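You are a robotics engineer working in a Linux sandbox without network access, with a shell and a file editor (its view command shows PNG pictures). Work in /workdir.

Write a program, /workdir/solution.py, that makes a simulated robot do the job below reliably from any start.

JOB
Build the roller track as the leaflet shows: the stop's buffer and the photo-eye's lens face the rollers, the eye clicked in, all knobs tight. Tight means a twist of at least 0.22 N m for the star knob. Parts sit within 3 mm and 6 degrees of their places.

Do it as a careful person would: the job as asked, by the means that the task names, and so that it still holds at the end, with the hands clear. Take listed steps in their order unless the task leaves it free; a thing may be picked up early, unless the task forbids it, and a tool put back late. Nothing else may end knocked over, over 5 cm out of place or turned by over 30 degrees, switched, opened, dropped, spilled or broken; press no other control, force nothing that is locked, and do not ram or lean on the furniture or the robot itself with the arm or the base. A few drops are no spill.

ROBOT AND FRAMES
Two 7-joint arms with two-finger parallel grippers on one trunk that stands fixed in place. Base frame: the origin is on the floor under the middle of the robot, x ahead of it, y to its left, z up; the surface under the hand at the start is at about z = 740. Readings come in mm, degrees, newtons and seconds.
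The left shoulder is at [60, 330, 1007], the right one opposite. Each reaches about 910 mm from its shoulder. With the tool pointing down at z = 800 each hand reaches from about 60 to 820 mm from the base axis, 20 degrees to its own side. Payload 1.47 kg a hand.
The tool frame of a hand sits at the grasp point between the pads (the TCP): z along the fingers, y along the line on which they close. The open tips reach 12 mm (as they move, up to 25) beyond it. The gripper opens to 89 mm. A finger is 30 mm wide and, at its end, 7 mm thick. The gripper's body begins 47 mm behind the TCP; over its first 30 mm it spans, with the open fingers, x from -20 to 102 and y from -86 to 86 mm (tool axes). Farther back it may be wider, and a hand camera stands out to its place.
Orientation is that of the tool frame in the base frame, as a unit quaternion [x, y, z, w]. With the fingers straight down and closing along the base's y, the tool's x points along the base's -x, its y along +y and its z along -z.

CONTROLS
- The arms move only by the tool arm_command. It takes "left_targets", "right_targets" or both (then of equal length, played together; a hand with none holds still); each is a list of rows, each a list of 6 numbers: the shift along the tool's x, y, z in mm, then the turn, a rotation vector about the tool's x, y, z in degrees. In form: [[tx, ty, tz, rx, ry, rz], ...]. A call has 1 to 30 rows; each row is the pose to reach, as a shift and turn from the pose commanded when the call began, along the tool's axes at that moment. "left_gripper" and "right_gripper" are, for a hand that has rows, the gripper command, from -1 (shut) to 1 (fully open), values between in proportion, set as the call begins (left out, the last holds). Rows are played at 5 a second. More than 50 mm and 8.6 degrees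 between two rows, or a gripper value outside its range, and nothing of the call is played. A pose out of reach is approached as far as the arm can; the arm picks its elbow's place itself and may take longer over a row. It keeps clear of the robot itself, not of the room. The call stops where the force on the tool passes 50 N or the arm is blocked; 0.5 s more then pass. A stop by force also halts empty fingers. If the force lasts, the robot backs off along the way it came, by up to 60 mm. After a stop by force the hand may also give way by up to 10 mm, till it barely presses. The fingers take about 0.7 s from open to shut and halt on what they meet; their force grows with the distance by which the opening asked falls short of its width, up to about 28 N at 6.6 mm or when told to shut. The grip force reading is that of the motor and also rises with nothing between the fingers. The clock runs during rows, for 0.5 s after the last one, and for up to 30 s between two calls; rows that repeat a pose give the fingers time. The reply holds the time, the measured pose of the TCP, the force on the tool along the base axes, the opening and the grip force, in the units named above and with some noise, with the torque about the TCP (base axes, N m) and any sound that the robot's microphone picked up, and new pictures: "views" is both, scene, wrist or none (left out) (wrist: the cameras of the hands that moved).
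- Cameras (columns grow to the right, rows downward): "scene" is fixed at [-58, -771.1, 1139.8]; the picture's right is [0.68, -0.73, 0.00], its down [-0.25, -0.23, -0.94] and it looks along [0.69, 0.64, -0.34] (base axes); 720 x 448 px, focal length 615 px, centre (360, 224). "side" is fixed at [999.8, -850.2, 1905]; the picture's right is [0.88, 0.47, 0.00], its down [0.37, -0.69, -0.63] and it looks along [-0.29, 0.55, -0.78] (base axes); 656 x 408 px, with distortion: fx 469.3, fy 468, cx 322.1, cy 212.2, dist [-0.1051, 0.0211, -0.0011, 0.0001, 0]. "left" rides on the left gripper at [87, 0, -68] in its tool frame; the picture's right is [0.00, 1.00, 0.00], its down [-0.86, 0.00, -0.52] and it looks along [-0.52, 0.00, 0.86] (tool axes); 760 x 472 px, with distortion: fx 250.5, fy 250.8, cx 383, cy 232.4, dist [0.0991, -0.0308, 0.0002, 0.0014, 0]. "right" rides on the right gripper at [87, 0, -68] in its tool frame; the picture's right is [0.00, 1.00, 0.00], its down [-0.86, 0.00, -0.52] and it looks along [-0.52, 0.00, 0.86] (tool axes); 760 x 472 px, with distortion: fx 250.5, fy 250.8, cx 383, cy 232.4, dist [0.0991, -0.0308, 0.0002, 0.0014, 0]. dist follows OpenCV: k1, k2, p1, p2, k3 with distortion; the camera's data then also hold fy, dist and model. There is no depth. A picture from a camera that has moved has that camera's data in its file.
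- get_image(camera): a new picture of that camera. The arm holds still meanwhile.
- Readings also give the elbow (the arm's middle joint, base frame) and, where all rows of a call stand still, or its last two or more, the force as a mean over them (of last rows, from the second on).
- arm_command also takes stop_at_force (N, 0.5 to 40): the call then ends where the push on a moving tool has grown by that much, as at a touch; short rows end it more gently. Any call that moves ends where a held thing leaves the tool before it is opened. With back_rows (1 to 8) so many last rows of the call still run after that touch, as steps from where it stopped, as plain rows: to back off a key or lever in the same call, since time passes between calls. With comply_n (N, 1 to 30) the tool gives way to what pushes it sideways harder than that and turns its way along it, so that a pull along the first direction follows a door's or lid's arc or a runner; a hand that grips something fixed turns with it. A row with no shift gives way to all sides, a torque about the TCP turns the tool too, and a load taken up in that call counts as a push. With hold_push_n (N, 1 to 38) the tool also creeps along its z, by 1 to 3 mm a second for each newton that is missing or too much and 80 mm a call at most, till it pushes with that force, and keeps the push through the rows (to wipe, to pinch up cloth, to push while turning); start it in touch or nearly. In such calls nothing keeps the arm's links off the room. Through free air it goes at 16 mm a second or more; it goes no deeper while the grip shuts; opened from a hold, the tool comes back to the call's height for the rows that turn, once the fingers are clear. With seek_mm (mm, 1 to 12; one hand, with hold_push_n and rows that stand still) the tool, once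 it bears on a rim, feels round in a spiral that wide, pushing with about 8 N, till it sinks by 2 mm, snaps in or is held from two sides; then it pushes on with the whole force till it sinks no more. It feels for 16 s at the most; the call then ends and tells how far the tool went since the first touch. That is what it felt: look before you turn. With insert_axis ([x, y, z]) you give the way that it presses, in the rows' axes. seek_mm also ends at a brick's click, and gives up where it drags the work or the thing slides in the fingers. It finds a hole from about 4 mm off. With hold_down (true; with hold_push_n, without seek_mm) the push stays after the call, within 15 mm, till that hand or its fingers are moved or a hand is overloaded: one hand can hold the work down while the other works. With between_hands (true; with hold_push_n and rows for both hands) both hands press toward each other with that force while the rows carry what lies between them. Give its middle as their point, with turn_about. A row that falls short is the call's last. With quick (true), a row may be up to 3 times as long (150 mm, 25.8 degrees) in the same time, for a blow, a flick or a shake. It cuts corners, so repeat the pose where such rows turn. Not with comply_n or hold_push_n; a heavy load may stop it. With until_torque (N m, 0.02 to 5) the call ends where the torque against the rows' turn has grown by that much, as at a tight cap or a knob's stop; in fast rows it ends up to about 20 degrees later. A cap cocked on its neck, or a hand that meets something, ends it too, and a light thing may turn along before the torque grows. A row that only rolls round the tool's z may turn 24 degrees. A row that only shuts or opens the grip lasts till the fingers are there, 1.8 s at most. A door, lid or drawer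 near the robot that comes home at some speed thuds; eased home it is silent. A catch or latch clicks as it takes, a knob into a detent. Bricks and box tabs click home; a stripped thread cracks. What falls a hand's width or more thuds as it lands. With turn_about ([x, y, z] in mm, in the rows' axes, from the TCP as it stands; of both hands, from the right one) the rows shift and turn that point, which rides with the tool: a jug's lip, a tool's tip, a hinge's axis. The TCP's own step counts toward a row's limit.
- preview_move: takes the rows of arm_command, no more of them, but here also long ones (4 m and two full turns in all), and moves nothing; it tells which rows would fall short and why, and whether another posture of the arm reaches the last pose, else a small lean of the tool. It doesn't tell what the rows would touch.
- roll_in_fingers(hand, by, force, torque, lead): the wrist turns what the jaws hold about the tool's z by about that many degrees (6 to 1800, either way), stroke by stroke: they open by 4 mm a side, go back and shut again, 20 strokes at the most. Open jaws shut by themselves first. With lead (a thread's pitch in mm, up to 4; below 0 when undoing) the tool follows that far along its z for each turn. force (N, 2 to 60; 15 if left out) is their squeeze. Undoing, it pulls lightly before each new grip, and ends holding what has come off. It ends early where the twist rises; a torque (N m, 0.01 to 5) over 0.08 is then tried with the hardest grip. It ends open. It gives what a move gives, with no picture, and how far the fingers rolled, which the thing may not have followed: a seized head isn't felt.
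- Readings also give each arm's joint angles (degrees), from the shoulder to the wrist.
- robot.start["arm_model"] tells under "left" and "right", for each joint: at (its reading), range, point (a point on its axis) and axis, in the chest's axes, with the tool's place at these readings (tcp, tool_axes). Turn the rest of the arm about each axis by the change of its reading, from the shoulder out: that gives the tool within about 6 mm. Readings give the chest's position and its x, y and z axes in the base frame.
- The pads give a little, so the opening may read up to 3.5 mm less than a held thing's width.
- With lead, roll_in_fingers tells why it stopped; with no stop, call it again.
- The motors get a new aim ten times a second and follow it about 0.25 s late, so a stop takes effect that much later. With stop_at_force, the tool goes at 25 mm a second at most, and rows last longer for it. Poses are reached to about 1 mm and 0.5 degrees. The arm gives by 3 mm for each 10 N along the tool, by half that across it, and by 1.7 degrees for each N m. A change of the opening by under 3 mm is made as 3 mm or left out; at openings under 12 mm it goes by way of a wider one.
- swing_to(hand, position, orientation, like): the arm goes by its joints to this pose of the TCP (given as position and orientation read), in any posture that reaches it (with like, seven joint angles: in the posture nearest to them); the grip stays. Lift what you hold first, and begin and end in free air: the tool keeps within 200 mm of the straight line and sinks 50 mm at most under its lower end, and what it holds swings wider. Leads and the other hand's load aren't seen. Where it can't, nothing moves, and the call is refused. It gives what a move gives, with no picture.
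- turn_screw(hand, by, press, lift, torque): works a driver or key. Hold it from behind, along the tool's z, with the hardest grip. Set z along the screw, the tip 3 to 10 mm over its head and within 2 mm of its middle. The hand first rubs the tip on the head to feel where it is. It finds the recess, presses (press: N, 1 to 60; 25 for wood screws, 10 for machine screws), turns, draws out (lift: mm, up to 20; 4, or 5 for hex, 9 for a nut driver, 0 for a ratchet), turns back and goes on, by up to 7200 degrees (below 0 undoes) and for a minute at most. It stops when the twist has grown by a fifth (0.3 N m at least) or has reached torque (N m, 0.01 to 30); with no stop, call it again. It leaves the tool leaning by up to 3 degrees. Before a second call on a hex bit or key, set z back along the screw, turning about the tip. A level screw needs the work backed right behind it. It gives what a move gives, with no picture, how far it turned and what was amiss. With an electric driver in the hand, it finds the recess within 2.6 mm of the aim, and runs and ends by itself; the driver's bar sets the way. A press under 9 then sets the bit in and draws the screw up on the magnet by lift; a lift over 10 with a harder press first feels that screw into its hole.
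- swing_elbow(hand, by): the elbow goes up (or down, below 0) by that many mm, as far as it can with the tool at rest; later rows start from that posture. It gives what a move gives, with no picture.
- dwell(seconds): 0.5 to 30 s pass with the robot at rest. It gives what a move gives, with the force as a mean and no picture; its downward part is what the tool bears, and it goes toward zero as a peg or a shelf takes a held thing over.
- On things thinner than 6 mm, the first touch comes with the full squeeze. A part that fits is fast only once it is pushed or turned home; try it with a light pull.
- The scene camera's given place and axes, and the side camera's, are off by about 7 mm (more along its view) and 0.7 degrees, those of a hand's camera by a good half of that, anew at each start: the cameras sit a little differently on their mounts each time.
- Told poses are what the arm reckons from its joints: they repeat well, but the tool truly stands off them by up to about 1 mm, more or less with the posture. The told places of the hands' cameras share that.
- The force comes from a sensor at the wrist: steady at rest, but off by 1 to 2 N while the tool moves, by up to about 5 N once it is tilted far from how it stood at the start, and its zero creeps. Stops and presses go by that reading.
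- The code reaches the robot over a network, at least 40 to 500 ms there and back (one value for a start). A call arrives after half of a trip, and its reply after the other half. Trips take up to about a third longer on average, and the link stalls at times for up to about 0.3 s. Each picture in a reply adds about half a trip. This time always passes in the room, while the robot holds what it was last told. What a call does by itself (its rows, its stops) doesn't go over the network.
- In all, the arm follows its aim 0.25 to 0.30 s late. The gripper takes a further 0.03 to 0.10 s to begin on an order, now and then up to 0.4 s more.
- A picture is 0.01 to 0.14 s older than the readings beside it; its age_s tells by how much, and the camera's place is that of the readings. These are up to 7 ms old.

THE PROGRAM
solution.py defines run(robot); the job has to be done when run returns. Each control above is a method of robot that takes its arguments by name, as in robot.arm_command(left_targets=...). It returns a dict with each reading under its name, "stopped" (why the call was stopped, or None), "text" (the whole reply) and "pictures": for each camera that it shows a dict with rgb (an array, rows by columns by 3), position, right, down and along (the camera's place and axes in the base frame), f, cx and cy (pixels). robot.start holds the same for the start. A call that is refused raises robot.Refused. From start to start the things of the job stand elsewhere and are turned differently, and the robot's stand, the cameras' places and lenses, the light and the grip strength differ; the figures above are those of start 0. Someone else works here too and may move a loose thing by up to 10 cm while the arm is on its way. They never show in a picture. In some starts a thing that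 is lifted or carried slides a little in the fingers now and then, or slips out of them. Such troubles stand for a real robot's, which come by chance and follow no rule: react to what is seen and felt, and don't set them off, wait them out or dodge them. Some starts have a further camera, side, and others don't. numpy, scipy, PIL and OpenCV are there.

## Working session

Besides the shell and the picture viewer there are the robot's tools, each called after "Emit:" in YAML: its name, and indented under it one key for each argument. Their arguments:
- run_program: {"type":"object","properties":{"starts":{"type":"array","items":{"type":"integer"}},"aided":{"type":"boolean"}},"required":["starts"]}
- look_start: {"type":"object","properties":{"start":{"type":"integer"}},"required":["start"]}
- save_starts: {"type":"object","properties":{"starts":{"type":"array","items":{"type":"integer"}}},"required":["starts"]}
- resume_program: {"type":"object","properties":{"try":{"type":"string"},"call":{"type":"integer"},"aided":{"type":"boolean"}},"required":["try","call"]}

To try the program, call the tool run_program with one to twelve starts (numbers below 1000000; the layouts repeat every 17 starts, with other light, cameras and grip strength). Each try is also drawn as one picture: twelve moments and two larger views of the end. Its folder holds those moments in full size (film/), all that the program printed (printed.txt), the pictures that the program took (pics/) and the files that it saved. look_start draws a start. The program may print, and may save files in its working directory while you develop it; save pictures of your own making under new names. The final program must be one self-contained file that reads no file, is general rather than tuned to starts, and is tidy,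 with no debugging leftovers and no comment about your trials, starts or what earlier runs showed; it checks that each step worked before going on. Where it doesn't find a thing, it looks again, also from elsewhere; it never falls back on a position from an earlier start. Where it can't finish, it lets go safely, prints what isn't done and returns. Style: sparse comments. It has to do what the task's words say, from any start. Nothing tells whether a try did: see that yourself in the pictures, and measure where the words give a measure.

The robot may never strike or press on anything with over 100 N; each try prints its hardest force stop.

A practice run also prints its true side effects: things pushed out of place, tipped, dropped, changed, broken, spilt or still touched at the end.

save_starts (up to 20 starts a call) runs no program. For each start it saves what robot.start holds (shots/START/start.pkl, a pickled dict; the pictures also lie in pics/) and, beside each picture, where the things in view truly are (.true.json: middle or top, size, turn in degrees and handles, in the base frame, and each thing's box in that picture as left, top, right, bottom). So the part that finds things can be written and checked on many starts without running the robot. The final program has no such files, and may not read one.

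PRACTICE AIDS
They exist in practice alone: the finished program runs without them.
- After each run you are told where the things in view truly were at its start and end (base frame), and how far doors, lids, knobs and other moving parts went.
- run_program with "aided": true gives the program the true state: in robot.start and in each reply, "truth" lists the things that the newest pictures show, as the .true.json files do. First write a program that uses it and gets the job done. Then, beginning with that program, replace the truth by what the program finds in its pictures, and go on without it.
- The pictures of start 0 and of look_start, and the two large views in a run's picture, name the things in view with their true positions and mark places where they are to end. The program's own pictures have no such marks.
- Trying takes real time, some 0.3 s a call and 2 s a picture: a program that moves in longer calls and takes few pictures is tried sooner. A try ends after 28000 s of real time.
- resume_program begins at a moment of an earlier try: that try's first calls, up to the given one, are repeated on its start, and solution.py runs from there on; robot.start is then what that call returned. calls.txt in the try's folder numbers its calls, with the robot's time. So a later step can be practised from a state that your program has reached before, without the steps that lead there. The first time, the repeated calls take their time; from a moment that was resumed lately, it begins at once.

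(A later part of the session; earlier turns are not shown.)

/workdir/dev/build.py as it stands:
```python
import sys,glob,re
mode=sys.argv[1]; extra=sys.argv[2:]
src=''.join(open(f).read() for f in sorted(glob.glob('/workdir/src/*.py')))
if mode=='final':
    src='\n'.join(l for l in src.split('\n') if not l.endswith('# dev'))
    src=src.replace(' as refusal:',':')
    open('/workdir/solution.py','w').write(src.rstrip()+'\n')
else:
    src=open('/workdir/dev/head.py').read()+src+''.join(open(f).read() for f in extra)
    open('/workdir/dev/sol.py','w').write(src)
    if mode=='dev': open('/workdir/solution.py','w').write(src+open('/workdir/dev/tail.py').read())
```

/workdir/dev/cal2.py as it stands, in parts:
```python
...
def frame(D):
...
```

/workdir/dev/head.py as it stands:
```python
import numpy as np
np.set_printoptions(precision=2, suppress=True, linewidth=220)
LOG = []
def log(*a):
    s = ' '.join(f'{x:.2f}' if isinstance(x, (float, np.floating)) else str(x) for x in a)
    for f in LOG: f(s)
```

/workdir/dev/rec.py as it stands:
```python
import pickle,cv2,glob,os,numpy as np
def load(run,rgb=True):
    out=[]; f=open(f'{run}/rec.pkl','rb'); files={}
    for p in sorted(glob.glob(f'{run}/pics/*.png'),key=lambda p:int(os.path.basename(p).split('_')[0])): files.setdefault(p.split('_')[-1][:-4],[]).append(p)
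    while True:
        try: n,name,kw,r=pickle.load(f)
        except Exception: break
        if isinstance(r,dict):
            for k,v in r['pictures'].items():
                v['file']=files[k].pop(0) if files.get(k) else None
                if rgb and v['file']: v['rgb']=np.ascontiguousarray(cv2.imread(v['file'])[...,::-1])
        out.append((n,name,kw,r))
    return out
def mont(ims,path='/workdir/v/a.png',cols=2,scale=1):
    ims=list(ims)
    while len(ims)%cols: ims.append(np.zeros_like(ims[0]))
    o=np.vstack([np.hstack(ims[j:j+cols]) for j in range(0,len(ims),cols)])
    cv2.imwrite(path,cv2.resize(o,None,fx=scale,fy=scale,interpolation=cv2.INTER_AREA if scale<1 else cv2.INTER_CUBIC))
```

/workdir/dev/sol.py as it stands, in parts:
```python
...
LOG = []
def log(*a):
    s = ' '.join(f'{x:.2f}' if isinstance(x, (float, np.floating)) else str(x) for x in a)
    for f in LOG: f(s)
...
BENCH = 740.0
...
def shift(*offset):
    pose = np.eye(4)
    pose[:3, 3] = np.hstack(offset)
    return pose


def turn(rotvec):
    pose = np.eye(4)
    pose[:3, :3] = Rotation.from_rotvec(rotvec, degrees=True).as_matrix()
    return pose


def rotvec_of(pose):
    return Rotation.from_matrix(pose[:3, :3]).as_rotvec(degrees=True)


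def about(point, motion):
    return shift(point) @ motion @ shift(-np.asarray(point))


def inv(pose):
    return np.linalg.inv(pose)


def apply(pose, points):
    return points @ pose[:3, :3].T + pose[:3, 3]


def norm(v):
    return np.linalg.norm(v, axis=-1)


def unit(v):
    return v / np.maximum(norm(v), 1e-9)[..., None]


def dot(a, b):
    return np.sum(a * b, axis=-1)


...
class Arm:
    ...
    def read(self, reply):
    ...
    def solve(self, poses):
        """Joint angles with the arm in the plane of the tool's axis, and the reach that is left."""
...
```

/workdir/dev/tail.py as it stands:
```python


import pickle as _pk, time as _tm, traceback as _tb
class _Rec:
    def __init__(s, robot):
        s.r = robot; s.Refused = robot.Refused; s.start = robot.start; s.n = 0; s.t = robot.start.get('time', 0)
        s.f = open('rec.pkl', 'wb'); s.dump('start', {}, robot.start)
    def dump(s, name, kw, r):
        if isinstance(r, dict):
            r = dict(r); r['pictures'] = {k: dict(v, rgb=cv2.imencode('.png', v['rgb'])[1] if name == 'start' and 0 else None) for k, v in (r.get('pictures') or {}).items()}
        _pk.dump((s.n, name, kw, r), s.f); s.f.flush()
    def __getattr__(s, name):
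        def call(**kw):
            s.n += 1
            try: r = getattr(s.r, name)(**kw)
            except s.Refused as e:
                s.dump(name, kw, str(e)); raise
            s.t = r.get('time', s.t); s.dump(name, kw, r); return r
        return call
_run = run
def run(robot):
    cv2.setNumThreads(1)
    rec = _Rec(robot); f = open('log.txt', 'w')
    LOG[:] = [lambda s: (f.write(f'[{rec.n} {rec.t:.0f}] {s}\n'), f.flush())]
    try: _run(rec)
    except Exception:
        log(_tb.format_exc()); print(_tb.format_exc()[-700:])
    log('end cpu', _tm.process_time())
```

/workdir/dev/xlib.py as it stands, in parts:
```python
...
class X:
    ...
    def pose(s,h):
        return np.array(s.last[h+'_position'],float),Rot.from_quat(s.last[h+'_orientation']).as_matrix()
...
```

```bash
cd /workdir; cat > src/b_parts.py <<'E'
# ---------------------------------------------------------------- shapes

def spread(a, b, step):
    count = max(1, int(norm(b - a) / step))
    return a + np.outer((np.arange(count) + 0.5) / count, b - a), np.tile(unit(b - a), (count, 1))


def circle(centre, axis, radius, count):
    angle = np.arange(count)[:, None] * 2 * np.pi / count
    a, b = np.roll(axis, 1), np.roll(axis, 2)
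    return centre + radius * (np.cos(angle) * a + np.sin(angle) * b), np.cos(angle) * b - np.sin(angle) * a


class Shape:
    """Boxes and round rods, with points along the edges that a camera can see."""

    def __init__(self, step=3.0):
        self.step = step
        self.boxes, self.rods, self.solids, self.edges = [], [], [], []

    def line(self, a, b):
        self.edges.append(spread(np.array(a, float), np.array(b, float), self.step))

    def ring(self, centre, axis, radius):
        self.edges.append(circle(np.array(centre), axis, radius, max(10, int(6.3 * radius / self.step))))

    def box(self, xs, ys, zs, outlined=True):
        corners = np.array(list(product(xs, ys, zs)), float)
        self.boxes.append((corners.min(0), corners.max(0)))
        sides = [(a, b) for a, b in product(corners, corners) if np.sum(a != b) == 1 and np.sum(b - a) > 0]
        self.solids.append(np.vstack([corners] + [spread(a, b, 15)[0] for a, b in sides]))
        if outlined:
            for a, b in sides:
                self.line(a, b)

    def rod(self, centre, axis, radius, span, rims=(0, 1), outlined=True):
        ends = [np.array(centre) + axis * t for t in span]
        self.rods.append((ends, axis, radius, outlined))
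        self.solids.append(np.vstack([circle(end, axis, radius, 16)[0] for end in ends]))
        for i in rims:
            self.ring(ends[i], axis, radius)

    def cloud(self):
        return np.vstack(self.solids)

    def outline(self, eye):
        edges = list(self.edges)
        for (a, b), axis, radius, outlined in self.rods:
            toward = (eye - a) * (1 - axis)
            if outlined and norm(toward) > 1.05 * radius:
                share = radius / norm(toward)
                for side in (-1, 1):
                    rim = radius * (share * unit(toward) + side * np.sqrt(1 - share ** 2) * np.cross(axis, unit(toward)))
                    edges.append(spread(a + rim, b + rim, self.step))
        return np.vstack([e[0] for e in edges]), np.vstack([e[1] for e in edges])

    def hides(self, points, eye, margin):
        """Which points the shape, grown by the margin, hides from the eye."""
        ray = eye - points
        ray[np.abs(ray) < 1e-6] = 1e-6
        hidden = np.zeros(len(points), bool)
        for low, high in self.boxes:
            a, b = (low - margin - points) / ray, (high + margin - points) / ray
            hidden |= np.maximum(np.minimum(a, b).max(1), 0) < np.maximum(a, b).min(1)
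        for (low, high), axis, radius, _ in self.rods:
            start, way = (points - low) * (1 - axis), ray * (1 - axis)
            middle = -dot(start, way) / dot(way, way)
            half = np.sqrt(np.maximum(middle ** 2 - (dot(start, start) - (radius + margin) ** 2) / dot(way, way), 0))
            a, b = ((low - points) @ axis - margin) / (ray @ axis), ((high - points) @ axis + margin) / (ray @ axis)
            hidden |= (np.maximum(np.maximum(middle - half, np.minimum(a, b)), 0)
                       < np.minimum(middle + half, np.maximum(a, b)))
        return hidden


def tip_length(width):
    """How far the fingertips reach beyond the tool's centre."""
    return np.sqrt(55 ** 2 - (width / 2 - 8.9) ** 2) - 31.0


def hand_shape(width):
    shape, tip, inner = Shape(), tip_length(width), width / 2
    for side in (-1, 1):
        shape.box((-15, 15), (side * inner, side * (inner + 7)), (tip - 14, tip))
        shape.box((-15, 15), (side * inner, side * (inner + 12)), (tip - 38, tip - 14))
        shape.box((-16, 16), (side * (inner + 2), side * (inner + 24)), (tip - 56, tip - 38))
        shape.box((-18, 18), (side * max(inner / 2, 8), side * (inner + 38)), (-100, tip - 54))
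    shape.box((-38, 38), (-52, 52), (-150, -70))
    return shape


# Along the track x runs toward the stop and y toward the photo-eye; z is up from the bench.
SLOTS, STOP_SLOT = (-139.5, -79.7, -19.8, 40.1, 100.0), 152.0
STUDS = ((-110.0, 90.0), (70.0, 90.0), (-110.0, -90.0), (70.0, -90.0))
PLATE_TOP, STUD_TOP = 61.0, 124.6
SOCKET, SOCKET_FLOOR, SOCKET_TOP = (118.0, 127.0), 50.0, 60.0


def frame_shape():
    shape = Shape(4.0)
    notches = [(x, 4.4, 12.3) for x in SLOTS] + [(STOP_SLOT, 5.4, 23.0)]
    for side in (-1, 1):
        ys, left = (side * 80, side * 100), -170.0
        profile = [(left, 5.6), (left, PLATE_TOP)]
        for x, half, depth in notches:
            shape.box((left, x - half), ys, (5.6, PLATE_TOP), False)
            shape.box((x - half - 1, x + half + 1), ys, (5.6, PLATE_TOP - depth), False)
            profile += [(x - half, PLATE_TOP), (x - half, PLATE_TOP - depth),
                        (x + half, PLATE_TOP - depth), (x + half, PLATE_TOP)]
            left = x + half
        shape.box((left, 170), ys, (5.6, PLATE_TOP), False)
        profile += [(170, PLATE_TOP), (170, 5.6)]
        for (x, z), (next_x, next_z) in zip(profile, profile[1:] + profile[:1]):
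            shape.line((x, ys[0], z), (x, ys[1], z))
            for y in ys:
                shape.line((x, y, z), (next_x, y, next_z))
    for x, y in STUDS:
        shape.rod((x, y, 0), Z, 3.6, (PLATE_TOP, 112), ())
        shape.rod((x, y, 0), Z, 4.0, (112, STUD_TOP), (1,))
    for x, _ in STUDS[:2]:
        shape.box((x - 12, x + 12), (-80, 80), (7, 22))
    x, y = SOCKET
    shape.box((x - 14, x + 14), (100, y + 19), (40, SOCKET_TOP), False)
    return shape


def roller_shape():
    shape = Shape()
    shape.rod((0, 0, 0), Y, 18.5, (-73, 73))
    shape.rod((0, 0, 0), Y, 16.5, (-76, 76), (), False)
    shape.rod((0, 0, 0), Y, 4.0, (-99, 99))
    return shape


def stop_shape():
    shape = Shape()
    shape.box((-9, 9), (-78.5, 78.5), (0, 66))
    shape.box((-14, -9), (-67.5, 67.5), (44, 63.5))
    for side in (-1, 1):
        shape.box((-5, 5), (side * 78.5, side * 100), (13, 50))
    return shape


def eye_shape():
    shape = Shape(2.0)
    shape.box((-10, 10), (-15, 15), (0, 46))
    return shape


def spacer_shape():
    shape = Shape(1.5)
    shape.rod((0, 0, 0), Z, 10.0, (-16, 16))
    for z in (-16, 16):
        shape.ring((0, 0, z), Z, 4.2)
    return shape


def rail_shape():
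    shape = Shape()
    shape.box((-135, 135), (-13, 13), (-9, 9))
    for x, z in product((-90, 90), (-9, 9)):
        shape.edges.append(circle(np.array([x, 0, z]), Z, 4.25, 24))
    return shape


def knob_shape():
    shape = Shape(1.5)
    shape.rod((0, 0, 0), Z, 10.0, (0, 18), (0,))
    shape.rod((0, 0, 0), Z, 15.0, (18, 29), (), False)
    angle = np.arange(70) * 2 * np.pi / 70
    radius = 17.0 + 1.9 * np.cos(7 * angle)
    rim = np.c_[radius * np.cos(angle), radius * np.sin(angle), 0 * angle]
    for z in (18, 29):
        shape.edges.append((rim + Z * z, unit(np.roll(rim, -1, 0) - np.roll(rim, 1, 0))))
    for x, y, _ in rim[::10] * 15 / 18.9:
        shape.rod((x, y, 0), Z, 3.9, (18, 29), (), False)
    return shape


class Body:
    def __init__(self, kind, pose):
        self.kind, self.pose = kind, pose
        self.state = "loose"


E
cat > src/c_vision.py <<'E'
# ---------------------------------------------------------------- pictures

CAMERA_PLACE = np.array([87.0, 0.0, -68.0])


def paint(canvas, points, value):
    cv2.fillConvexPoly(canvas, cv2.convexHull(np.round(points * 4).astype(np.int32)), value, shift=2)


def grown(image, radius):
    return cv2.dilate(image, cv2.getStructuringElement(cv2.MORPH_ELLIPSE, (2 * radius + 1,) * 2))


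def sample(image, points, method=cv2.INTER_NEAREST):
    points = np.atleast_3d(points.T).T.astype(np.float32)
    return cv2.remap(image, points[..., 0], points[..., 1], method)


class View:
    """One picture of a hand camera, freed of its distortion."""

    def __init__(self, arm, picture):
        self.arm, self.tool, self.width = arm, arm.pose, arm.width
        self.told = shift(apply(arm.pose, CAMERA_PLACE))
        self.told[:3, :3] = np.c_[picture["right"], picture["down"], picture["along"]]
        f, cx, cy = picture["f"], picture["cx"], picture["cy"]
        lens = np.array([[f, 0, cx], [0, picture.get("fy", f), cy], [0, 0, 1]])
        self.lens = np.array([[1.06 * f, 0, cx], [0, 1.06 * f, cy], [0, 0, 1]])
        rows, columns = picture["rgb"].shape[:2]
        us, vs = cv2.initUndistortRectifyMap(lens, np.array(picture.get("dist", np.zeros(5))), None,
                                             self.lens, (columns, rows), cv2.CV_32F)
        self.rgb = cv2.remap(picture["rgb"], us, vs, cv2.INTER_CUBIC)
        self.inside = (us > 2) & (us < columns - 3) & (vs > 2) & (vs < rows - 3)
        self.inside[[0, 1, -2, -1]] = self.inside[:, [0, 1, -2, -1]] = False
        self.place(10)

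    def place(self, margin=4):
        """Takes over the arm's camera calibration and masks out the hand."""
        self.pose = self.told @ self.arm.mount
        hand = self.silhouette(hand_shape(self.width), self.tool)
        self.open = (self.inside & (grown(hand, margin) == 0)).astype(np.uint8)

    def project(self, points):
        local = (points - self.pose[:3, 3]) @ self.pose[:3, :3]
        return (local / np.maximum(local[..., 2:], 1)) @ self.lens[:2].T

    def sees(self, points):
        return sample(self.open, self.project(points))[0] > 0

    def silhouette(self, shape, pose):
        canvas = np.zeros(self.inside.shape, np.uint8)
        for solid in shape.solids:
            points = apply(pose, solid)
            points = points[(points - self.pose[:3, 3]) @ self.pose[:3, 2] > 8]
            if len(points) > 2:
                paint(canvas, self.project(points), 1)
        return canvas

    def visible_edges(self, body, others):
        eye = self.pose[:3, 3]
        own_eye = apply(inv(body.pose), eye)
        points, tangents = body.kind.shape.outline(own_eye)
        shown = self.sees(apply(body.pose, points))
        shown[shown] = ~body.kind.shape.hides(points[shown], own_eye, -0.3)
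        points, tangents = apply(body.pose, points[shown]), tangents[shown] @ body.pose[:3, :3].T
        across = np.cross(unit(points - eye), tangents)
        shown = norm(across) > 0.35
        for other in others:
            if other is not body and shown.any():
                back = inv(other.pose)
                shown[shown] = ~other.kind.shape.hides(apply(back, points[shown]), apply(back, eye), 1.2)
        return points[shown], tangents[shown], unit(across[shown])

    def match(self, body, others, reach):
        """Model edge points, their pixel gradients, and the offset and strength of the nearest image edge."""
        points, tangents, across = self.visible_edges(body, others)
        if not len(points):
            return points, across, np.zeros(0), np.zeros(0)
        pixels = self.project(points)
        along = unit(self.project(points + 0.1 * tangents) - pixels)
        normal = along[:, ::-1] * [-1, 1]
        gradient = across * dot(self.project(points + 0.1 * across) - pixels, normal)[:, None] * 10
        steps = np.arange(-reach - 1.5, reach + 1.6, 0.5)
        line = pixels[:, None] + steps[:, None] * normal[:, None]
        profile = sum(sample(self.rgb, line + k * along[:, None], cv2.INTER_LINEAR).astype(np.float32)
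                      for k in (-1, 0, 1)) / 3
        edge = norm(profile[:, 2:] - profile[:, :-2])
        peak = (edge[:, 1:-1] >= edge[:, 2:]) & (edge[:, 1:-1] >= edge[:, :-2])
        merit = np.sqrt(edge[:, 1:-1]) * peak * np.exp(-0.5 * (steps[2:-2] / (0.6 * reach)) ** 2)
        best = merit.argmax(1)
        before, top, after = (edge[np.arange(len(best)), best + k] for k in range(3))
        offset = steps[2:-2][best] + 0.25 * (before - after) / np.minimum(before - 2 * top + after, -1e-3)
        return points, gradient, np.clip(offset, -reach, reach), np.clip((top - 4) / 8, 0, 1) * (merit.max(1) > 0)


def motion_columns(points, gradient, centre, axes):
    return np.c_[gradient @ axes, np.radians(np.cross(points - centre, gradient)) @ axes]


def robust_step(jacobian, offset, weight, sigma, so_far, reach):
    step = np.zeros(len(sigma))
    for _ in range(6):
        w = 0.5 * weight / (1 + ((offset - jacobian @ step) / (0.25 * reach)) ** 2)
        step = np.linalg.solve(jacobian.T @ (jacobian * w[:, None]) + np.diag(1 / sigma ** 2),
                               jacobian.T @ (w * offset) - so_far / sigma ** 2)
    return step


def fit(body, views, others, sigma, reaches=(6, 4, 2.5, 2), axes=np.eye(3)):
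    """Moves the body onto the image edges; gives the share and count of its edge points found there."""
    so_far, score, count = np.zeros(6), 0.0, 0
    for reach in reaches:
        points, gradient, offset, weight = map(np.concatenate, zip(*[v.match(body, others, reach) for v in views]))
        count = len(points)
        if count < 12:
            return 0.0, count
        centre = apply(body.pose, body.kind.middle)
        jacobian = motion_columns(points, gradient, centre, axes)
        step = robust_step(jacobian, offset, weight, np.array(sigma, float), so_far, reach)
        so_far += step
        body.pose = shift(axes @ step[:3]) @ about(centre, turn(axes @ step[3:])) @ body.pose
        score = np.mean(weight * np.exp(-0.5 * (offset - jacobian @ step) ** 2))
    return score, count


def calibrate(frame, views, others, reaches):
    """Finds the frame and the true mounting of the cameras together."""
    arms = list(dict.fromkeys(view.arm for view in views))
    first = 6 + 6 * len(arms)
    sigma = np.r_[20, 20, 0.3, 0.02, 0.02, 5, np.tile([8, 8, 8, 0.7, 0.7, 0.7], len(arms)), [0.4] * 3 * len(views)]
    total = np.zeros(len(sigma))
    for reach in reaches:
        rows = []
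        for i, view in enumerate(views):
            points, gradient, offset, weight = view.match(frame, others, reach)
            jacobian, column = np.zeros((len(points), len(sigma))), 6 + 6 * arms.index(view.arm)
            jacobian[:, :6] = motion_columns(points, gradient, frame.pose[:3, 3], np.eye(3))
            jacobian[:, column:column + 6] = -motion_columns(points, gradient, view.pose[:3, 3], view.pose[:3, :3])
            jacobian[:, first + 3 * i:first + 3 * i + 3] = -gradient
            rows.append((jacobian, offset, weight))
        jacobian, offset, weight = map(np.concatenate, zip(*rows))
        step = robust_step(jacobian, offset, weight, sigma, total, reach)
        total += step
        frame.pose = shift(step[:3]) @ about(frame.pose[:3, 3], turn(step[3:6])) @ frame.pose
        for arm, change in zip(arms, step[6:first].reshape(-1, 6)):
            arm.mount = arm.mount @ shift(change[:3]) @ turn(change[3:])
        for view, slack in zip(views, total[first:].reshape(-1, 3)):
            view.pose = shift(slack) @ view.told @ view.arm.mount
    log("calibrated", total[6:first], np.std(total[first:].reshape(-1, 3), 0))  # dev
    for view in views:
        view.place()
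    return np.mean(weight * np.exp(-0.5 * (offset - jacobian @ step) ** 2))


E
cat > dev/off.py <<'E'
from rec import *
import sol
from sol import *
cv2.setNumThreads(1)
def views_of(run,toldcam=False):
    R=load(run)
    class Rb: start=R[0][3]
    arms={n:Arm(Rb,n) for n in('left','right')}; V=[]
    for n,name,kw,r in R[1:]:
        if not isinstance(r,dict): continue
        if 'left_position' in r:
            for a in arms.values(): a.read(r)
        for cam,p in r['pictures'].items():
            if cam in arms:
                v=View(arms[cam],p); v.n=n; V.append(v)
                if toldcam: v.told[:3,3]=p['position']; v.place()
    return arms,V,R[0][3].get('truth')
def draw(v,bodies,z=1,others=None,mask=True):
    im=cv2.resize(v.rgb[...,::-1],None,fx=z,fy=z,interpolation=cv2.INTER_CUBIC)
    if mask:
        c,_=cv2.findContours(cv2.resize(v.open,None,fx=z,fy=z,interpolation=0),cv2.RETR_LIST,cv2.CHAIN_APPROX_NONE); cv2.drawContours(im,c,-1,(0,255,255),1)
    for b in bodies:
        P=v.visible_edges(b,bodies if others is None else others)[0]
        for x,y in (v.project(P)+.5)*z-.5: im[int(round(y)):int(round(y))+1+(z>1),int(round(x)):int(round(x))+1+(z>1)]=(255,0,255) if 'rubber' in getattr(b.kind,'name','') or 'eye' in getattr(b.kind,'name','') else (0,0,255)
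    return im
E
cat > dev/t.py <<'E'
from off import *
import time
LOG.append(print)
class K: shape=frame_shape(); middle=np.zeros(3)
for run in sorted(glob.glob('/workdir/runs/006*')):
  for tc in (0,1):
    arms,V,T=views_of(run,tc); t=T[0]
    f=Body(K,shift(t['centre'][:2],BENCH)@turn(Z*t['yaw'])@shift(0,-23,0)); t0=time.time()
    s=calibrate(f,V,[],(14,10,7,4,2.5,2)); print(run[-2:],tc,round(s,2),f.pose[:3,3],rotvec_of(f.pose),round(time.time()-t0,1))
  if run.endswith('48'): mont([draw(V[i],[f]) for i in(6,14)])
E
python3 dev/build.py lib; cd dev; python3 t.py
```

```text
calibrated [ 3.78  1.81  3.23 -0.08  0.16  0.06 -0.18  1.98  2.83 -0.15 -0.51  0.31] [0.23 0.21 0.12]
34 0 0.8 [538.95  76.98 740.08] [  0.01  -0.01 -90.65] 1.1
calibrated [ 3.75  1.02  3.27 -0.08  0.15  0.   -0.34  2.08  1.92 -0.15 -0.51  0.25] [0.3  0.1  0.12]
34 1 0.8 [538.63  77.01 740.05] [  0.01  -0.01 -90.59] 1.2
calibrated [ 2.78  2.39 -2.04 -0.14  0.07  0.32  4.6   1.45  3.65  0.07  0.17 -0.26] [0.21 0.2  0.16]
36 0 0.83 [485.41 -56.05 740.02] [  0.    -0.01 -86.97] 1.2
calibrated [ 2.72  2.48 -2.04 -0.14  0.04  0.35  4.99  0.92  2.83  0.07  0.16 -0.23] [0.37 0.25 0.17]
36 1 0.82 [485.77 -56.2  740.05] [  0.01  -0.01 -87.  ] 1.1
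calibrated [ 2.2   0.06 -2.94  0.42  0.28 -0.32 -0.24  3.9   2.51 -0.09 -0.06 -0.06] [0.21 0.22 0.22]
37 0 0.8 [670.83  10.5  740.  ] [ -0.01  -0.02 -91.06] 1.1
calibrated [ 1.86 -0.61 -2.9   0.43  0.31 -0.38 -0.38  4.09  1.48 -0.1  -0.06 -0.12] [0.43 0.27 0.23]
37 1 0.79 [670.38  10.48 740.01] [ -0.01  -0.02 -91.01] 1.0
calibrated [ 1.71  2.03  7.76  0.1  -0.44 -0.43  1.98 -0.75  3.79 -0.13 -0.09 -0.02] [0.33 0.23 0.29]
44 0 0.85 [523.92 -71.34 740.1 ] [  0.02  -0.01 -95.32] 1.1
calibrated [ 2.35  1.59  8.33  0.1  -0.46 -0.35  1.46 -1.09  2.73 -0.11 -0.09  0.06] [0.3  0.5  0.16]
44 1 0.85 [524.11 -70.97 739.96] [  0.02  -0.01 -95.4 ] 1.1
calibrated [ 1.13 -1.29  1.53  0.44  0.2  -0.32  1.62 -0.86 -4.   -0.18 -0.16  0.02] [0.17 0.13 0.16]
47 0 0.82 [616.73 131.68 740.02] [  0.    -0.02 -91.05] 1.0
calibrated [ 1.16 -1.31  1.48  0.44  0.18 -0.24  2.18 -1.13 -4.86 -0.19 -0.2   0.11] [0.33 0.25 0.13]
47 1 0.82 [617.12 131.38 740.08] [  0.01  -0.01 -91.13] 1.1
calibrated [ 1.7  -0.83  2.52 -0.01  0.32  0.1  -0.22  2.73 -4.54 -0.46  0.05 -0.33] [0.18 0.21 0.24]
48 0 0.8 [640.76 108.92 740.08] [  0.    -0.02 -84.71] 1.0
calibrated [ 2.03 -1.18  2.58 -0.01  0.31  0.11 -0.54  2.47 -5.29 -0.45  0.06 -0.33] [0.27 0.38 0.2 ]
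48 1 0.79 [640.72 109.22 739.95] [  0.    -0.02 -84.71] 1.0
calibrated [ 1.57  0.39  8.34  0.41 -0.03 -0.11  3.44 -1.09 -0.87  0.28 -0.19  0.1 ] [0.28 0.2  0.22]
49 0 0.83 [591.78 116.03 740.07] [  0.01  -0.03 -81.96] 1.1
calibrated [ 2.04 -0.    8.48  0.42 -0.03 -0.09  3.31 -1.66 -1.68  0.27 -0.2   0.11] [0.35 0.42 0.13]
49 1 0.83 [592.01 116.23 739.92] [  0.01  -0.02 -81.98] 1.1
calibrated [ 3.17  1.72  2.04 -0.03 -0.17  0.08 -0.49  1.46  1.8   0.56  0.02 -0.11] [0.46 0.38 0.35]
50 0 0.84 [492.16  21.02 739.95] [ -0.03  -0.01 -92.3 ] 1.2
calibrated [ 3.46  1.26  2.1  -0.03 -0.18  0.14 -0.49  0.88  0.87  0.56  0.01 -0.05] [0.64 0.5  0.32]
50 1 0.84 [492.52  21.21 739.86] [ -0.03  -0.01 -92.36] 1.1
```

View /workdir/v/a.png

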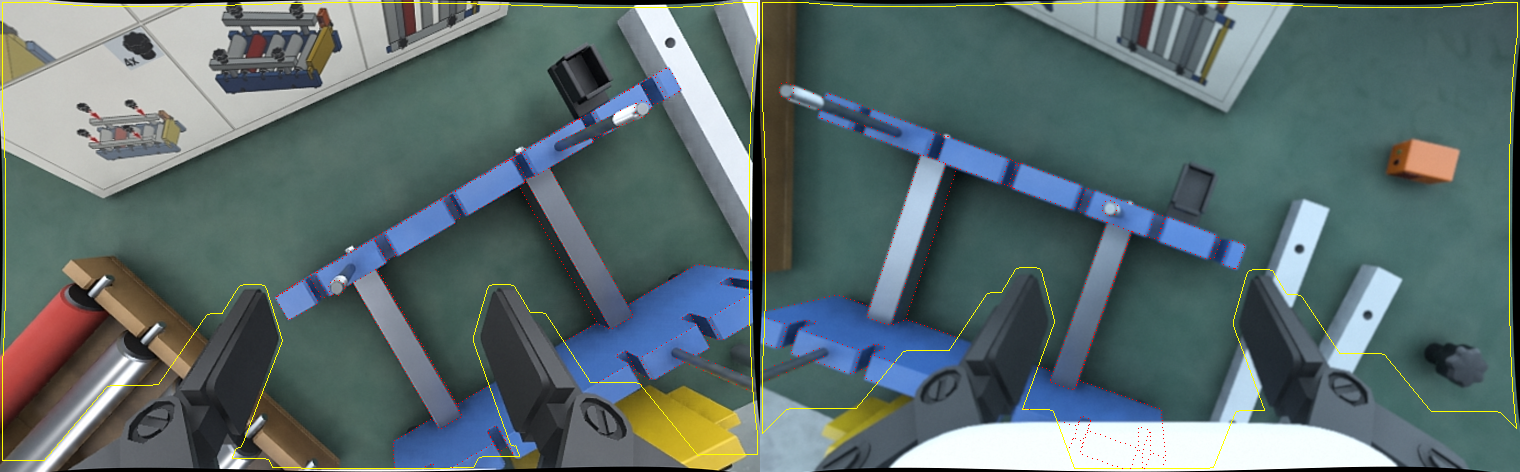

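```bash
cd /workdir; python3 - <<'E'
s=open('src/b_parts.py').read()
s=s.replace('''        shape.box((-16, 16), (side * (inner + 2), side * (inner + 24)), (tip - 56, tip - 38))
        shape.box((-18, 18), (side * max(inner / 2, 8), side * (inner + 38)), (-100, tip - 54))
    shape.box((-38, 38), (-52, 52), (-150, -70))
''','''        shape.box((-16, 16), (side * (inner + 2), side * (inner + 22)), (tip - 56, tip - 38))
        shape.box((-18, 18), (side * max(inner / 2, 8), side * (inner + 38)), (-100, tip - 56))
    shape.box((-20, 60), (-36, 36), (-100, -55))
''')
open('src/b_parts.py','w').write(s)
E
python3 dev/build.py lib; cd dev; cat > prep.py <<'E'
from off import *
def K(name,shape,mid): return type('K',(),dict(name=name,shape=shape,middle=np.array(mid,float)))
KS={'track frame':K('frame',frame_shape(),(0,0,0)),'steel roller':K('steel',roller_shape(),(0,0,0)),'rubber roller':K('rubber',roller_shape(),(0,0,0)),'end stop':K('stop',stop_shape(),(0,0,33)),
 'guide rail':K('rail',rail_shape(),(0,0,0)),'spacer':K('spacer',spacer_shape(),(0,0,0)),'photo-eye':K('eye',eye_shape(),(0,0,23)),'star knob':K('knob',knob_shape(),(0,0,15))}
def prep(run):
    arms,V,T=views_of(run); B=[]
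    for t in T:
        k=KS[t['name']]; P=shift(t['centre'])@turn(Z*t['yaw'])
        if k.name=='frame': P=shift(t['centre'][:2],BENCH)@turn(Z*t['yaw'])@shift(0,-23,0)
        if k.name=='eye': P=P@turn(X*90)@turn(Z*90)
        if k.name!='frame': P=P@shift(-k.middle)
        B.append(Body(k,P))
    calibrate(B[0],V,B,(14,10,7,4,2.5,2))
    for b in B[1:]:
        c=apply(b.pose,b.kind.middle); P0=b.pose
        vs=sorted([v for v in V if v.sees(c[None])[0]],key=lambda v:norm(v.pose[:3,3]-c))[:5]; b.vs=vs; b.score=(0,0)
        if not vs: continue
        best=None
        for a in (range(0,180,10) if b.kind.name=='eye' else range(0,51,10) if b.kind.name=='knob' else (0,180) if b.kind.name=='stop' else (0,)):
            b.pose=about(c,turn(Z*a))@P0
            s=fit(b,vs,B,[5,5,3,1 if b.kind.name in('steel','rubber') else .1,3 if b.kind.name in('steel','rubber') else .1,10])
            if best is None or s[0]>best[0][0]: best=(s,b.pose,a)
        b.score,b.pose,b.a=best; b.d=apply(b.pose,b.kind.middle)-c
    return arms,V,B
if __name__=='__main__':
    out={}
    for run in sorted(glob.glob('/workdir/runs/006*')):
        arms,V,B=prep(run); out[run]=([a.mount for a in arms.values()],[(b.kind.name,b.pose,b.score) for b in B])
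        for b in B[1:]:
            if b.score[1]: out.setdefault(b.kind.name,[]).append(np.r_[b.score[0],b.d,b.a])
    for k,v in out.items():
        if k[0]!='/': v=np.array(v); print(k,len(v),'score',v[:,0].min().round(2),v[:,0].mean().round(2),'d',v[:,1:4].mean(0),v[:,1:4].std(0),v[:,4] if k in('stop','eye') else '')
    pickle.dump(out,open('prep.pkl','wb'))
E
python3 prep.py; cat > t.py <<'E'
from prep import *
D=pickle.load(open('prep.pkl','rb')); KN={k.name:k for k in KS.values()}
tiles={}; st={}; orth=[]
for run in sorted(glob.glob('/workdir/runs/006*')):
    arms,V,T=views_of(run)
    for a,m in zip(arms.values(),D[run][0]): a.mount=m
    B=[Body(KN[n],P) for n,P,s in D[run][1]]
    for v in V:
        v.place(); sh=cv2.Laplacian(v.rgb[50:250,50:-50],cv2.CV_32F).std()
        for b in B[1:]:
            c=apply(b.pose,b.kind.middle+(np.array([0,75,0]) if b.kind.name in('steel','stop') else 0))
            if v.sees(c+np.array([[30,30,0],[-30,30,0],[30,-30,0],[-30,-30,0]])).all():
                tiles.setdefault(b.kind.name,[]).append((norm(c-v.pose[:3,3])/sh**.5*(1+abs(unit(c-v.pose[:3,3])[2]+.75)*3),v,b,c,B))
out=[]
for k in('steel','stop','knob','spacer'):
    for _,v,b,c,B in sorted(tiles[k],key=lambda x:x[0])[:10:2]:
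        im=draw(v,[b],4,B,False); x,y=(v.project(c)*4).astype(int); im=cv2.copyMakeBorder(im,150,150,150,150,0); out.append(im[y:y+300,x:x+300])
mont(out,cols=5)
E
python3 t.py
```

```text
Traceback (most recent call last):
  File "/workdir/dev/prep.py", line 28, in <module>
    arms,V,B=prep(run); out[run]=([a.mount for a in arms.values()],[(b.kind.name,b.pose,b.score) for b in B])
                                                                                        ^^^^^^^
AttributeError: 'Body' object has no attribute 'score'
Traceback (most recent call last):
  File "/workdir/dev/t.py", line 2, in <module>
    D=pickle.load(open('prep.pkl','rb')); KN={k.name:k for k in KS.values()}
                  ~~~~^^^^^^^^^^^^^^^^^
FileNotFoundError: [Errno 2] No such file or directory: 'prep.pkl'
```

View /workdir/v/a.png

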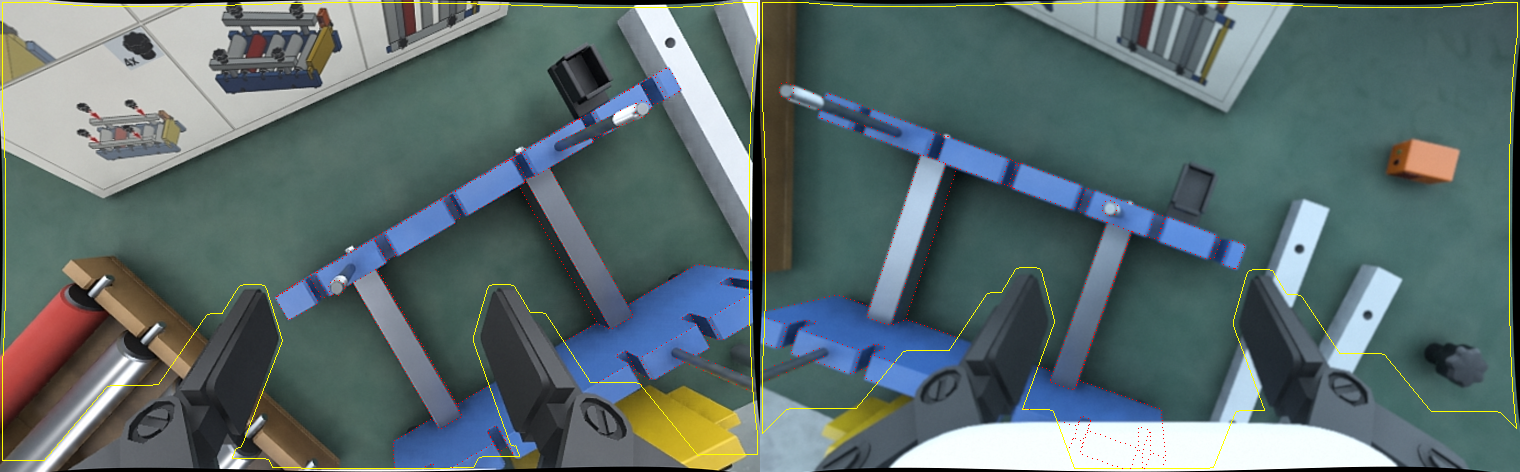

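```bash
cd /workdir/dev; rm ../v/a.png; sed -i 's/(b.kind.name,b.pose,b.score) for/(b.kind.name,b.pose,0) for/' prep.py; python3 prep.py && python3 t.py
```

```text
steel 32 score 0.37 0.58 d [-0.14 -0.28 -1.08] [0.84 2.03 1.4 ] 
rubber 8 score 0.64 0.7 d [-1.07 -1.07  1.33] [0.97 1.3  2.38] 
stop 8 score 0.76 0.82 d [ 0.55 -0.1  -0.85] [3.12 0.61 0.62] [0. 0. 0. 0. 0. 0. 0. 0.]
rail 16 score 0.82 0.92 d [-0.16 -0.24  0.02] [0.71 0.46 0.4 ] 
spacer 32 score 0.67 0.82 d [ 0.14 -0.35 -0.54] [0.73 0.47 0.52] 
eye 8 score 0.78 0.86 d [ 0.29 -0.72 -0.28] [1.06 0.84 0.92] [170. 100. 100. 110. 120.  60. 120.  80.]
knob 16 score 0.47 0.62 d [-0.01  0.1  -1.11] [1.11 0.89 1.24] 
```

View /workdir/v/a.png

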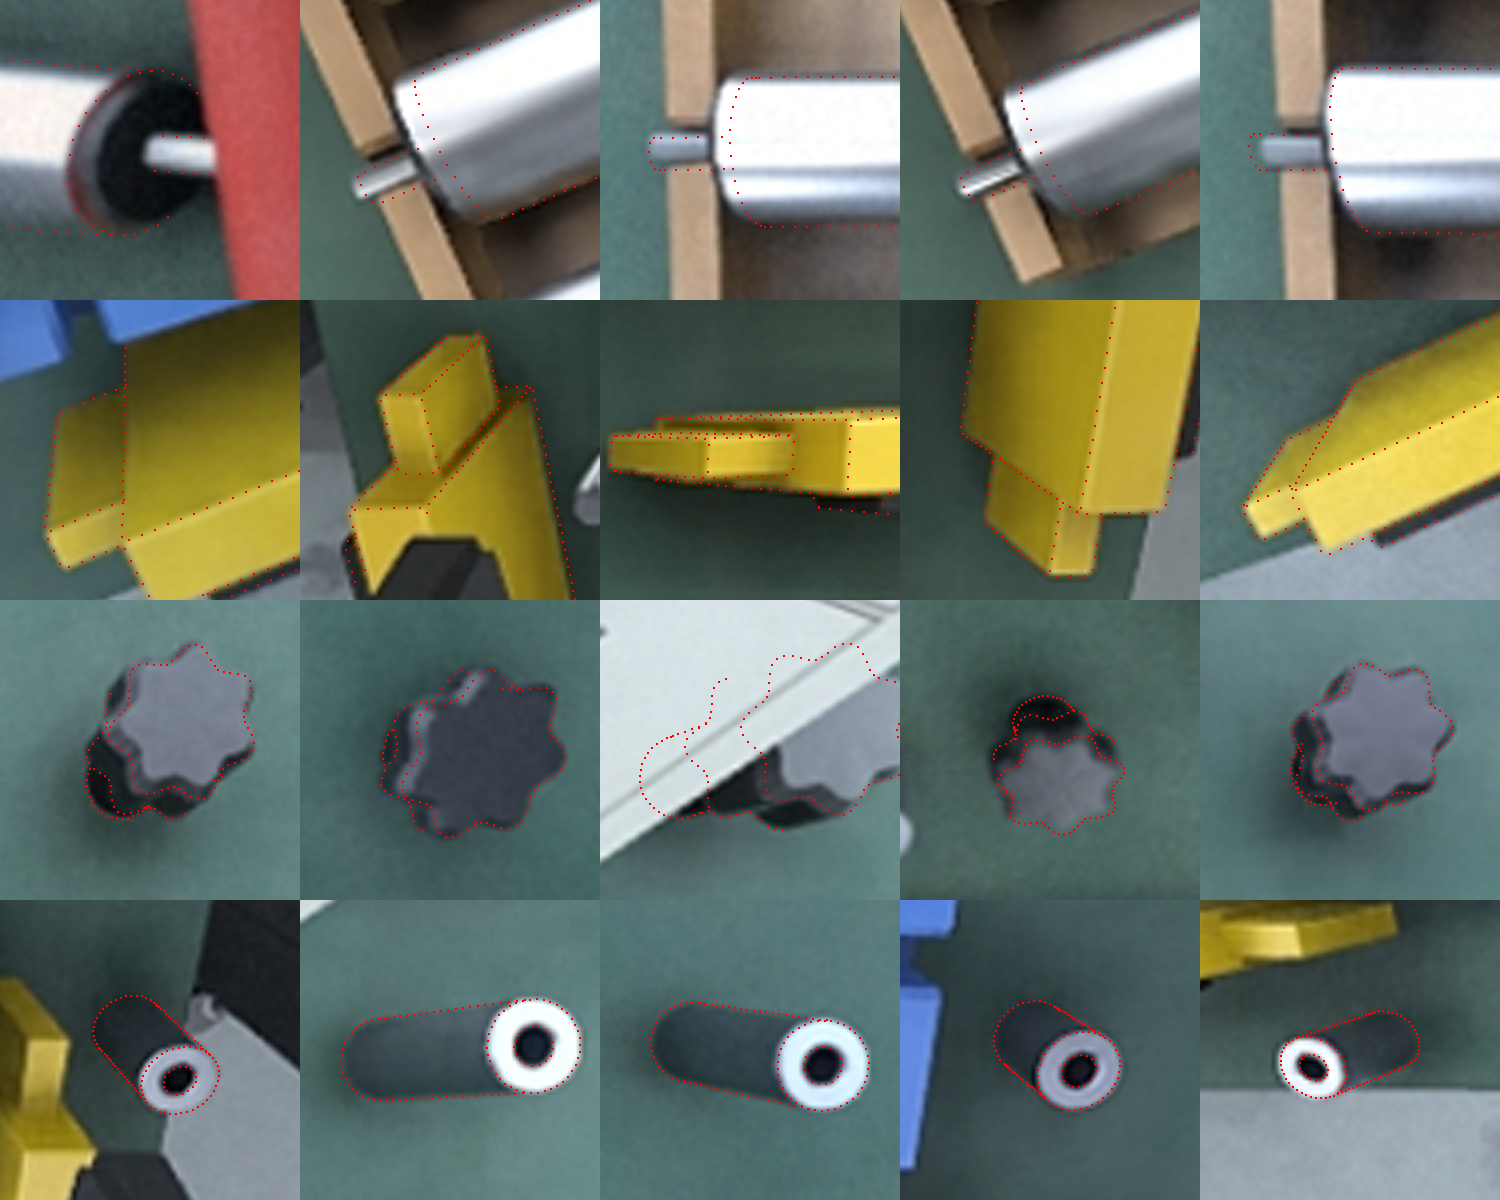

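```bash
cd /workdir/dev; cat > dims.py <<'E'
from prep import *
from scipy.spatial import cKDTree
D=pickle.load(open('prep.pkl','rb')); KN={k.name:k for k in KS.values()}
W=[]
for run in sorted(glob.glob('/workdir/runs/006*')):
    arms,V,T=views_of(run)
    for a,m in zip(arms.values(),D[run][0]): a.mount=m
    for v in V: v.place()
    W.append((V,[Body(KN[n],P) for n,P,s in D[run][1]]))
def opt(names,mk,p,sig,nv=6,z=None,reaches=(5,4,3,2.5,2,2)):
    items=[]
    for V,B in W:
        for b in B:
            if b.kind.name in names:
                c=apply(b.pose,b.kind.middle); vs=sorted([v for v in V if v.sees(c[None])[0]],key=lambda v:norm(v.pose[:3,3]-c))[:nv]
                if z is not None: b.pose[2,3]=z
                if vs: items.append((b,vs,B))
    keys=list(p)
    for reach in reaches:
        S=mk(**p); Sd=[mk(**{**p,k:p[k]+1e-4}) for k in keys]
        for n in names: KN[n].shape=S
        H=np.eye(len(keys))*1.; g=np.zeros(len(keys)); sc=[]
        for b,vs,B in items:
            fit(b,vs,B,sig,(reach,))
            Js=[];o=[];w=[]
            for v in vs:
                P,G,off,wt=v.match(b,B,reach)
                if not len(P): continue
                e=apply(inv(b.pose),v.pose[:3,3]); P0=S.outline(e)[0]; i=cKDTree(P0).query(apply(inv(b.pose),P))[1]
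                J=[]
                for s in Sd:
                    P1=s.outline(e)[0]; J.append(dot((P1-P0)[i]@b.pose[:3,:3].T,G)*1e4 if P1.shape==P0.shape else 0*off)
                Js.append(np.c_[motion_columns(P,G,apply(b.pose,b.kind.middle),np.eye(3)),np.array(J).T]); o.append(off); w.append(wt)
            J,o,w=map(np.concatenate,(Js,o,w)); sc.append(np.mean(w*np.exp(-.5*o**2))); w=w/(1+(o/(.25*reach))**2)
            A=J.T@(J*w[:,None]); r=J.T@(w*o); A[:6,:6]+=np.diag(1/np.array(sig)**2); K_=A[6:,:6]@np.linalg.inv(A[:6,:6])
            H+=A[6:,6:]-K_@A[:6,6:]; g+=r[6:]-K_@r[:6]
        for k,d in zip(keys,np.linalg.solve(H,g)*1.5): p[k]+=d
    print(names,{k:round(float(x),2) for k,x in p.items()},'score',np.min(sc).round(2),np.mean(sc).round(2),'z',np.sort([b.pose[2,3] for b,_,_ in items]).round(1)[::4])
def roller(R,L,r,l,a,e):
    s=Shape(); s.rod((0,0,0),Y,R,(-L,L)); s.rod((0,0,0),Y,r,(-l,l),(0,1),False); s.rod((0,0,0),Y,a,(-e,e)); return s
def stop(t,L,H,bt,bl,b0,b1,tt,tl,t0,t1):
    s=Shape(); s.box((-t,t),(-L,L),(0,H)); s.box((-bt,-t),(-bl,bl),(b0,b1))
    for k in(-1,1): s.box((-tt,tt),(k*L,k*tl),(t0,t1))
    return s
def knob(r,h0,h1,m,a,a2,m1):
    s=Shape(1.5); s.rod((0,0,0),Z,r,(0,h0),(0,)); s.rod((0,0,0),Z,m-a-.3,(h0,h1),(),False); an=np.arange(70)*2*np.pi/70
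    for z,mm in((h0,m),(h1,m1)):
        ra=mm+a*np.cos(7*an)+a2*np.cos(14*an); rim=np.c_[ra*np.cos(an),ra*np.sin(an),0*an]; s.edges.append((rim+Z*z,unit(np.roll(rim,-1,0)-np.roll(rim,1,0))))
    for q in an[::10]: s.rod(((m+a-4)*np.cos(q),(m+a-4)*np.sin(q),0),Z,3.9,(h0,h1),(),False)
    return s
def spacer(R,H,r):
    s=Shape(1.5); s.rod((0,0,0),Z,R,(-16,H)); s.ring((0,0,H),Z,r); return s
def eye(a,b,c):
    s=Shape(2.); s.box((-a,a),(-b,b),(0,c)); return s
def frame(vi,vo,H,z0,L,s0,s1,s2,s3,s4,s5,hw,sd,a0,a1,sv,st,ku,kv,kz,ka,kb,kf,ia,ib):
    shape=Shape(4.0); notches=[(x,hw,sd) for x in(s0,s1,s2,s3,s4)]+[(s5,hw+1,23.)]
    for side in(-1,1):
        ys,left=(side*vi,side*vo),-L; profile=[(left,z0),(left,H)]
        for x,half,depth in notches:
            shape.box((left,x-half),ys,(z0,H),False); shape.box((x-half-1,x+half+1),ys,(z0,H-depth),False)
            profile+=[(x-half,H),(x-half,H-depth),(x+half,H-depth),(x+half,H)]; left=x+half
        shape.box((left,L),ys,(z0,H),False); profile+=[(L,H),(L,z0)]
        for (x,z),(nx,nz) in zip(profile,profile[1:]+profile[:1]):
            shape.line((x,ys[0],z),(x,ys[1],z))
            for y in ys: shape.line((x,y,z),(nx,y,nz))
    for x,y in product((a0,a1),(-sv,sv)): shape.rod((x,y,0),Z,3.6,(H,112),()); shape.rod((x,y,0),Z,4.,(112,st),(1,))
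    for x in(-110,70): shape.box((x-12,x+12),(-80,80),(7,22))
    shape.step=2.
    for k in(-1,1):
        shape.line((ku+k*ka,kv-15,kz),(ku+k*ka,kv+15,kz)); shape.line((ku-10,kv+k*kb,kz),(ku+10,kv+k*kb,kz))
        shape.line((ku+k*ia,kv-15,kf),(ku+k*ia,kv+15,kf)); shape.line((ku-10,kv+k*ib,kf),(ku+10,kv+k*ib,kf))
        shape.box((ku+k*(ia+.4),ku+k*(ka-.4)),(kv-15,kv+15),(kf,kz-.4),False); shape.box((ku-10,ku+10),(kv+k*(ib+.4),kv+k*(kb-.4)),(kf,kz-.4),False)
    shape.step=4.
    return shape
if __name__=='__main__':
    opt(['steel'],roller,dict(R=18.5,L=75.5,r=16.5,l=78.,a=4.,e=99.),[5,5,3,1,1,3])
    opt(['rubber'],roller,dict(R=18.5,L=75.5,r=16.5,l=78.,a=4.,e=99.),[5,5,3,1,1,3])
    opt(['stop'],stop,dict(t=9.,L=78.5,H=65.5,bt=14.,bl=67.5,b0=44.,b1=63.,tt=5.,tl=100.,t0=13.,t1=50.),[5,5,.01,.01,.01,3],z=740)
    opt(['knob'],knob,dict(r=10.,h0=17.,h1=28.,m=17.,a=1.9,a2=0.,m1=17.),[5,5,.01,.01,.01,10],z=740)
    opt(['spacer'],spacer,dict(R=10.,H=16.,r=4.2),[5,5,.01,.01,.01,1],z=756)
    opt(['frame'],frame,dict(vi=80.,vo=100.,H=61.,z0=5.6,L=170.,s0=-140.,s1=-80.,s2=-20.,s3=40.,s4=100.,s5=152.,hw=4.4,sd=12.3,a0=-110.,a1=70.,sv=90.,st=124.6,ku=118.,kv=127.,kz=60.,ka=14.,kb=19.,kf=50.,ia=10.3,ib=15.3),[2,2,.01,.01,.01,1],nv=10,z=740)
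E
time python3 dims.py
```

```text
['steel'] {'R': 18.04, 'L': 75.63, 'r': 15.58, 'l': 77.88, 'a': 3.35, 'e': 98.83} score 0.53 0.63 z [756.1 759.6 767.9 768.5 768.9 769.1 769.3 769.7]
['rubber'] {'R': 19.04, 'L': 75.23, 'r': 15.72, 'l': 78.44, 'a': 3.37, 'e': 98.76} score 0.75 0.84 z [758.2 761.8]
['stop'] {'t': 8.95, 'L': 78.38, 'H': 64.84, 'bt': 14.72, 'bl': 67.44, 'b0': 45.64, 'b1': 62.73, 'tt': 5.03, 'tl': 99.7, 't0': 12.0, 't1': 49.04} score 0.81 0.85 z [740. 740.]
['knob'] {'r': 10.71, 'h0': 16.35, 'h1': 26.12, 'm': 17.65, 'a': 1.62, 'a2': 0.01, 'm1': 18.11} score 0.49 0.74 z [740. 740. 740. 740.]
['spacer'] {'R': 9.8, 'H': 15.36, 'r': 4.11} score 0.68 0.84 z [756. 756. 756. 756. 756. 756. 756. 756.]
['frame'] {'vi': 80.11, 'vo': 100.35, 'H': 60.55, 'z0': 5.53, 'L': 170.0, 's0': -139.58, 's1': -79.7, 's2': -19.96, 's3': 39.79, 's4': 99.82, 's5': 151.83, 'hw': 4.43, 'sd': 12.09, 'a0': -109.97, 'a1': 69.92, 'sv': 89.99, 'st': 123.72, 'ku': 118.02, 'kv': 126.69, 'kz': 58.96, 'ka': 13.58, 'kb': 17.16, 'kf': 49.32, 'ia': 11.04, 'ib': 17.33} score 0.75 0.8 z [740. 740.]
real	1m12.843s
user	1m14.950s
sys	0m0.459s
```

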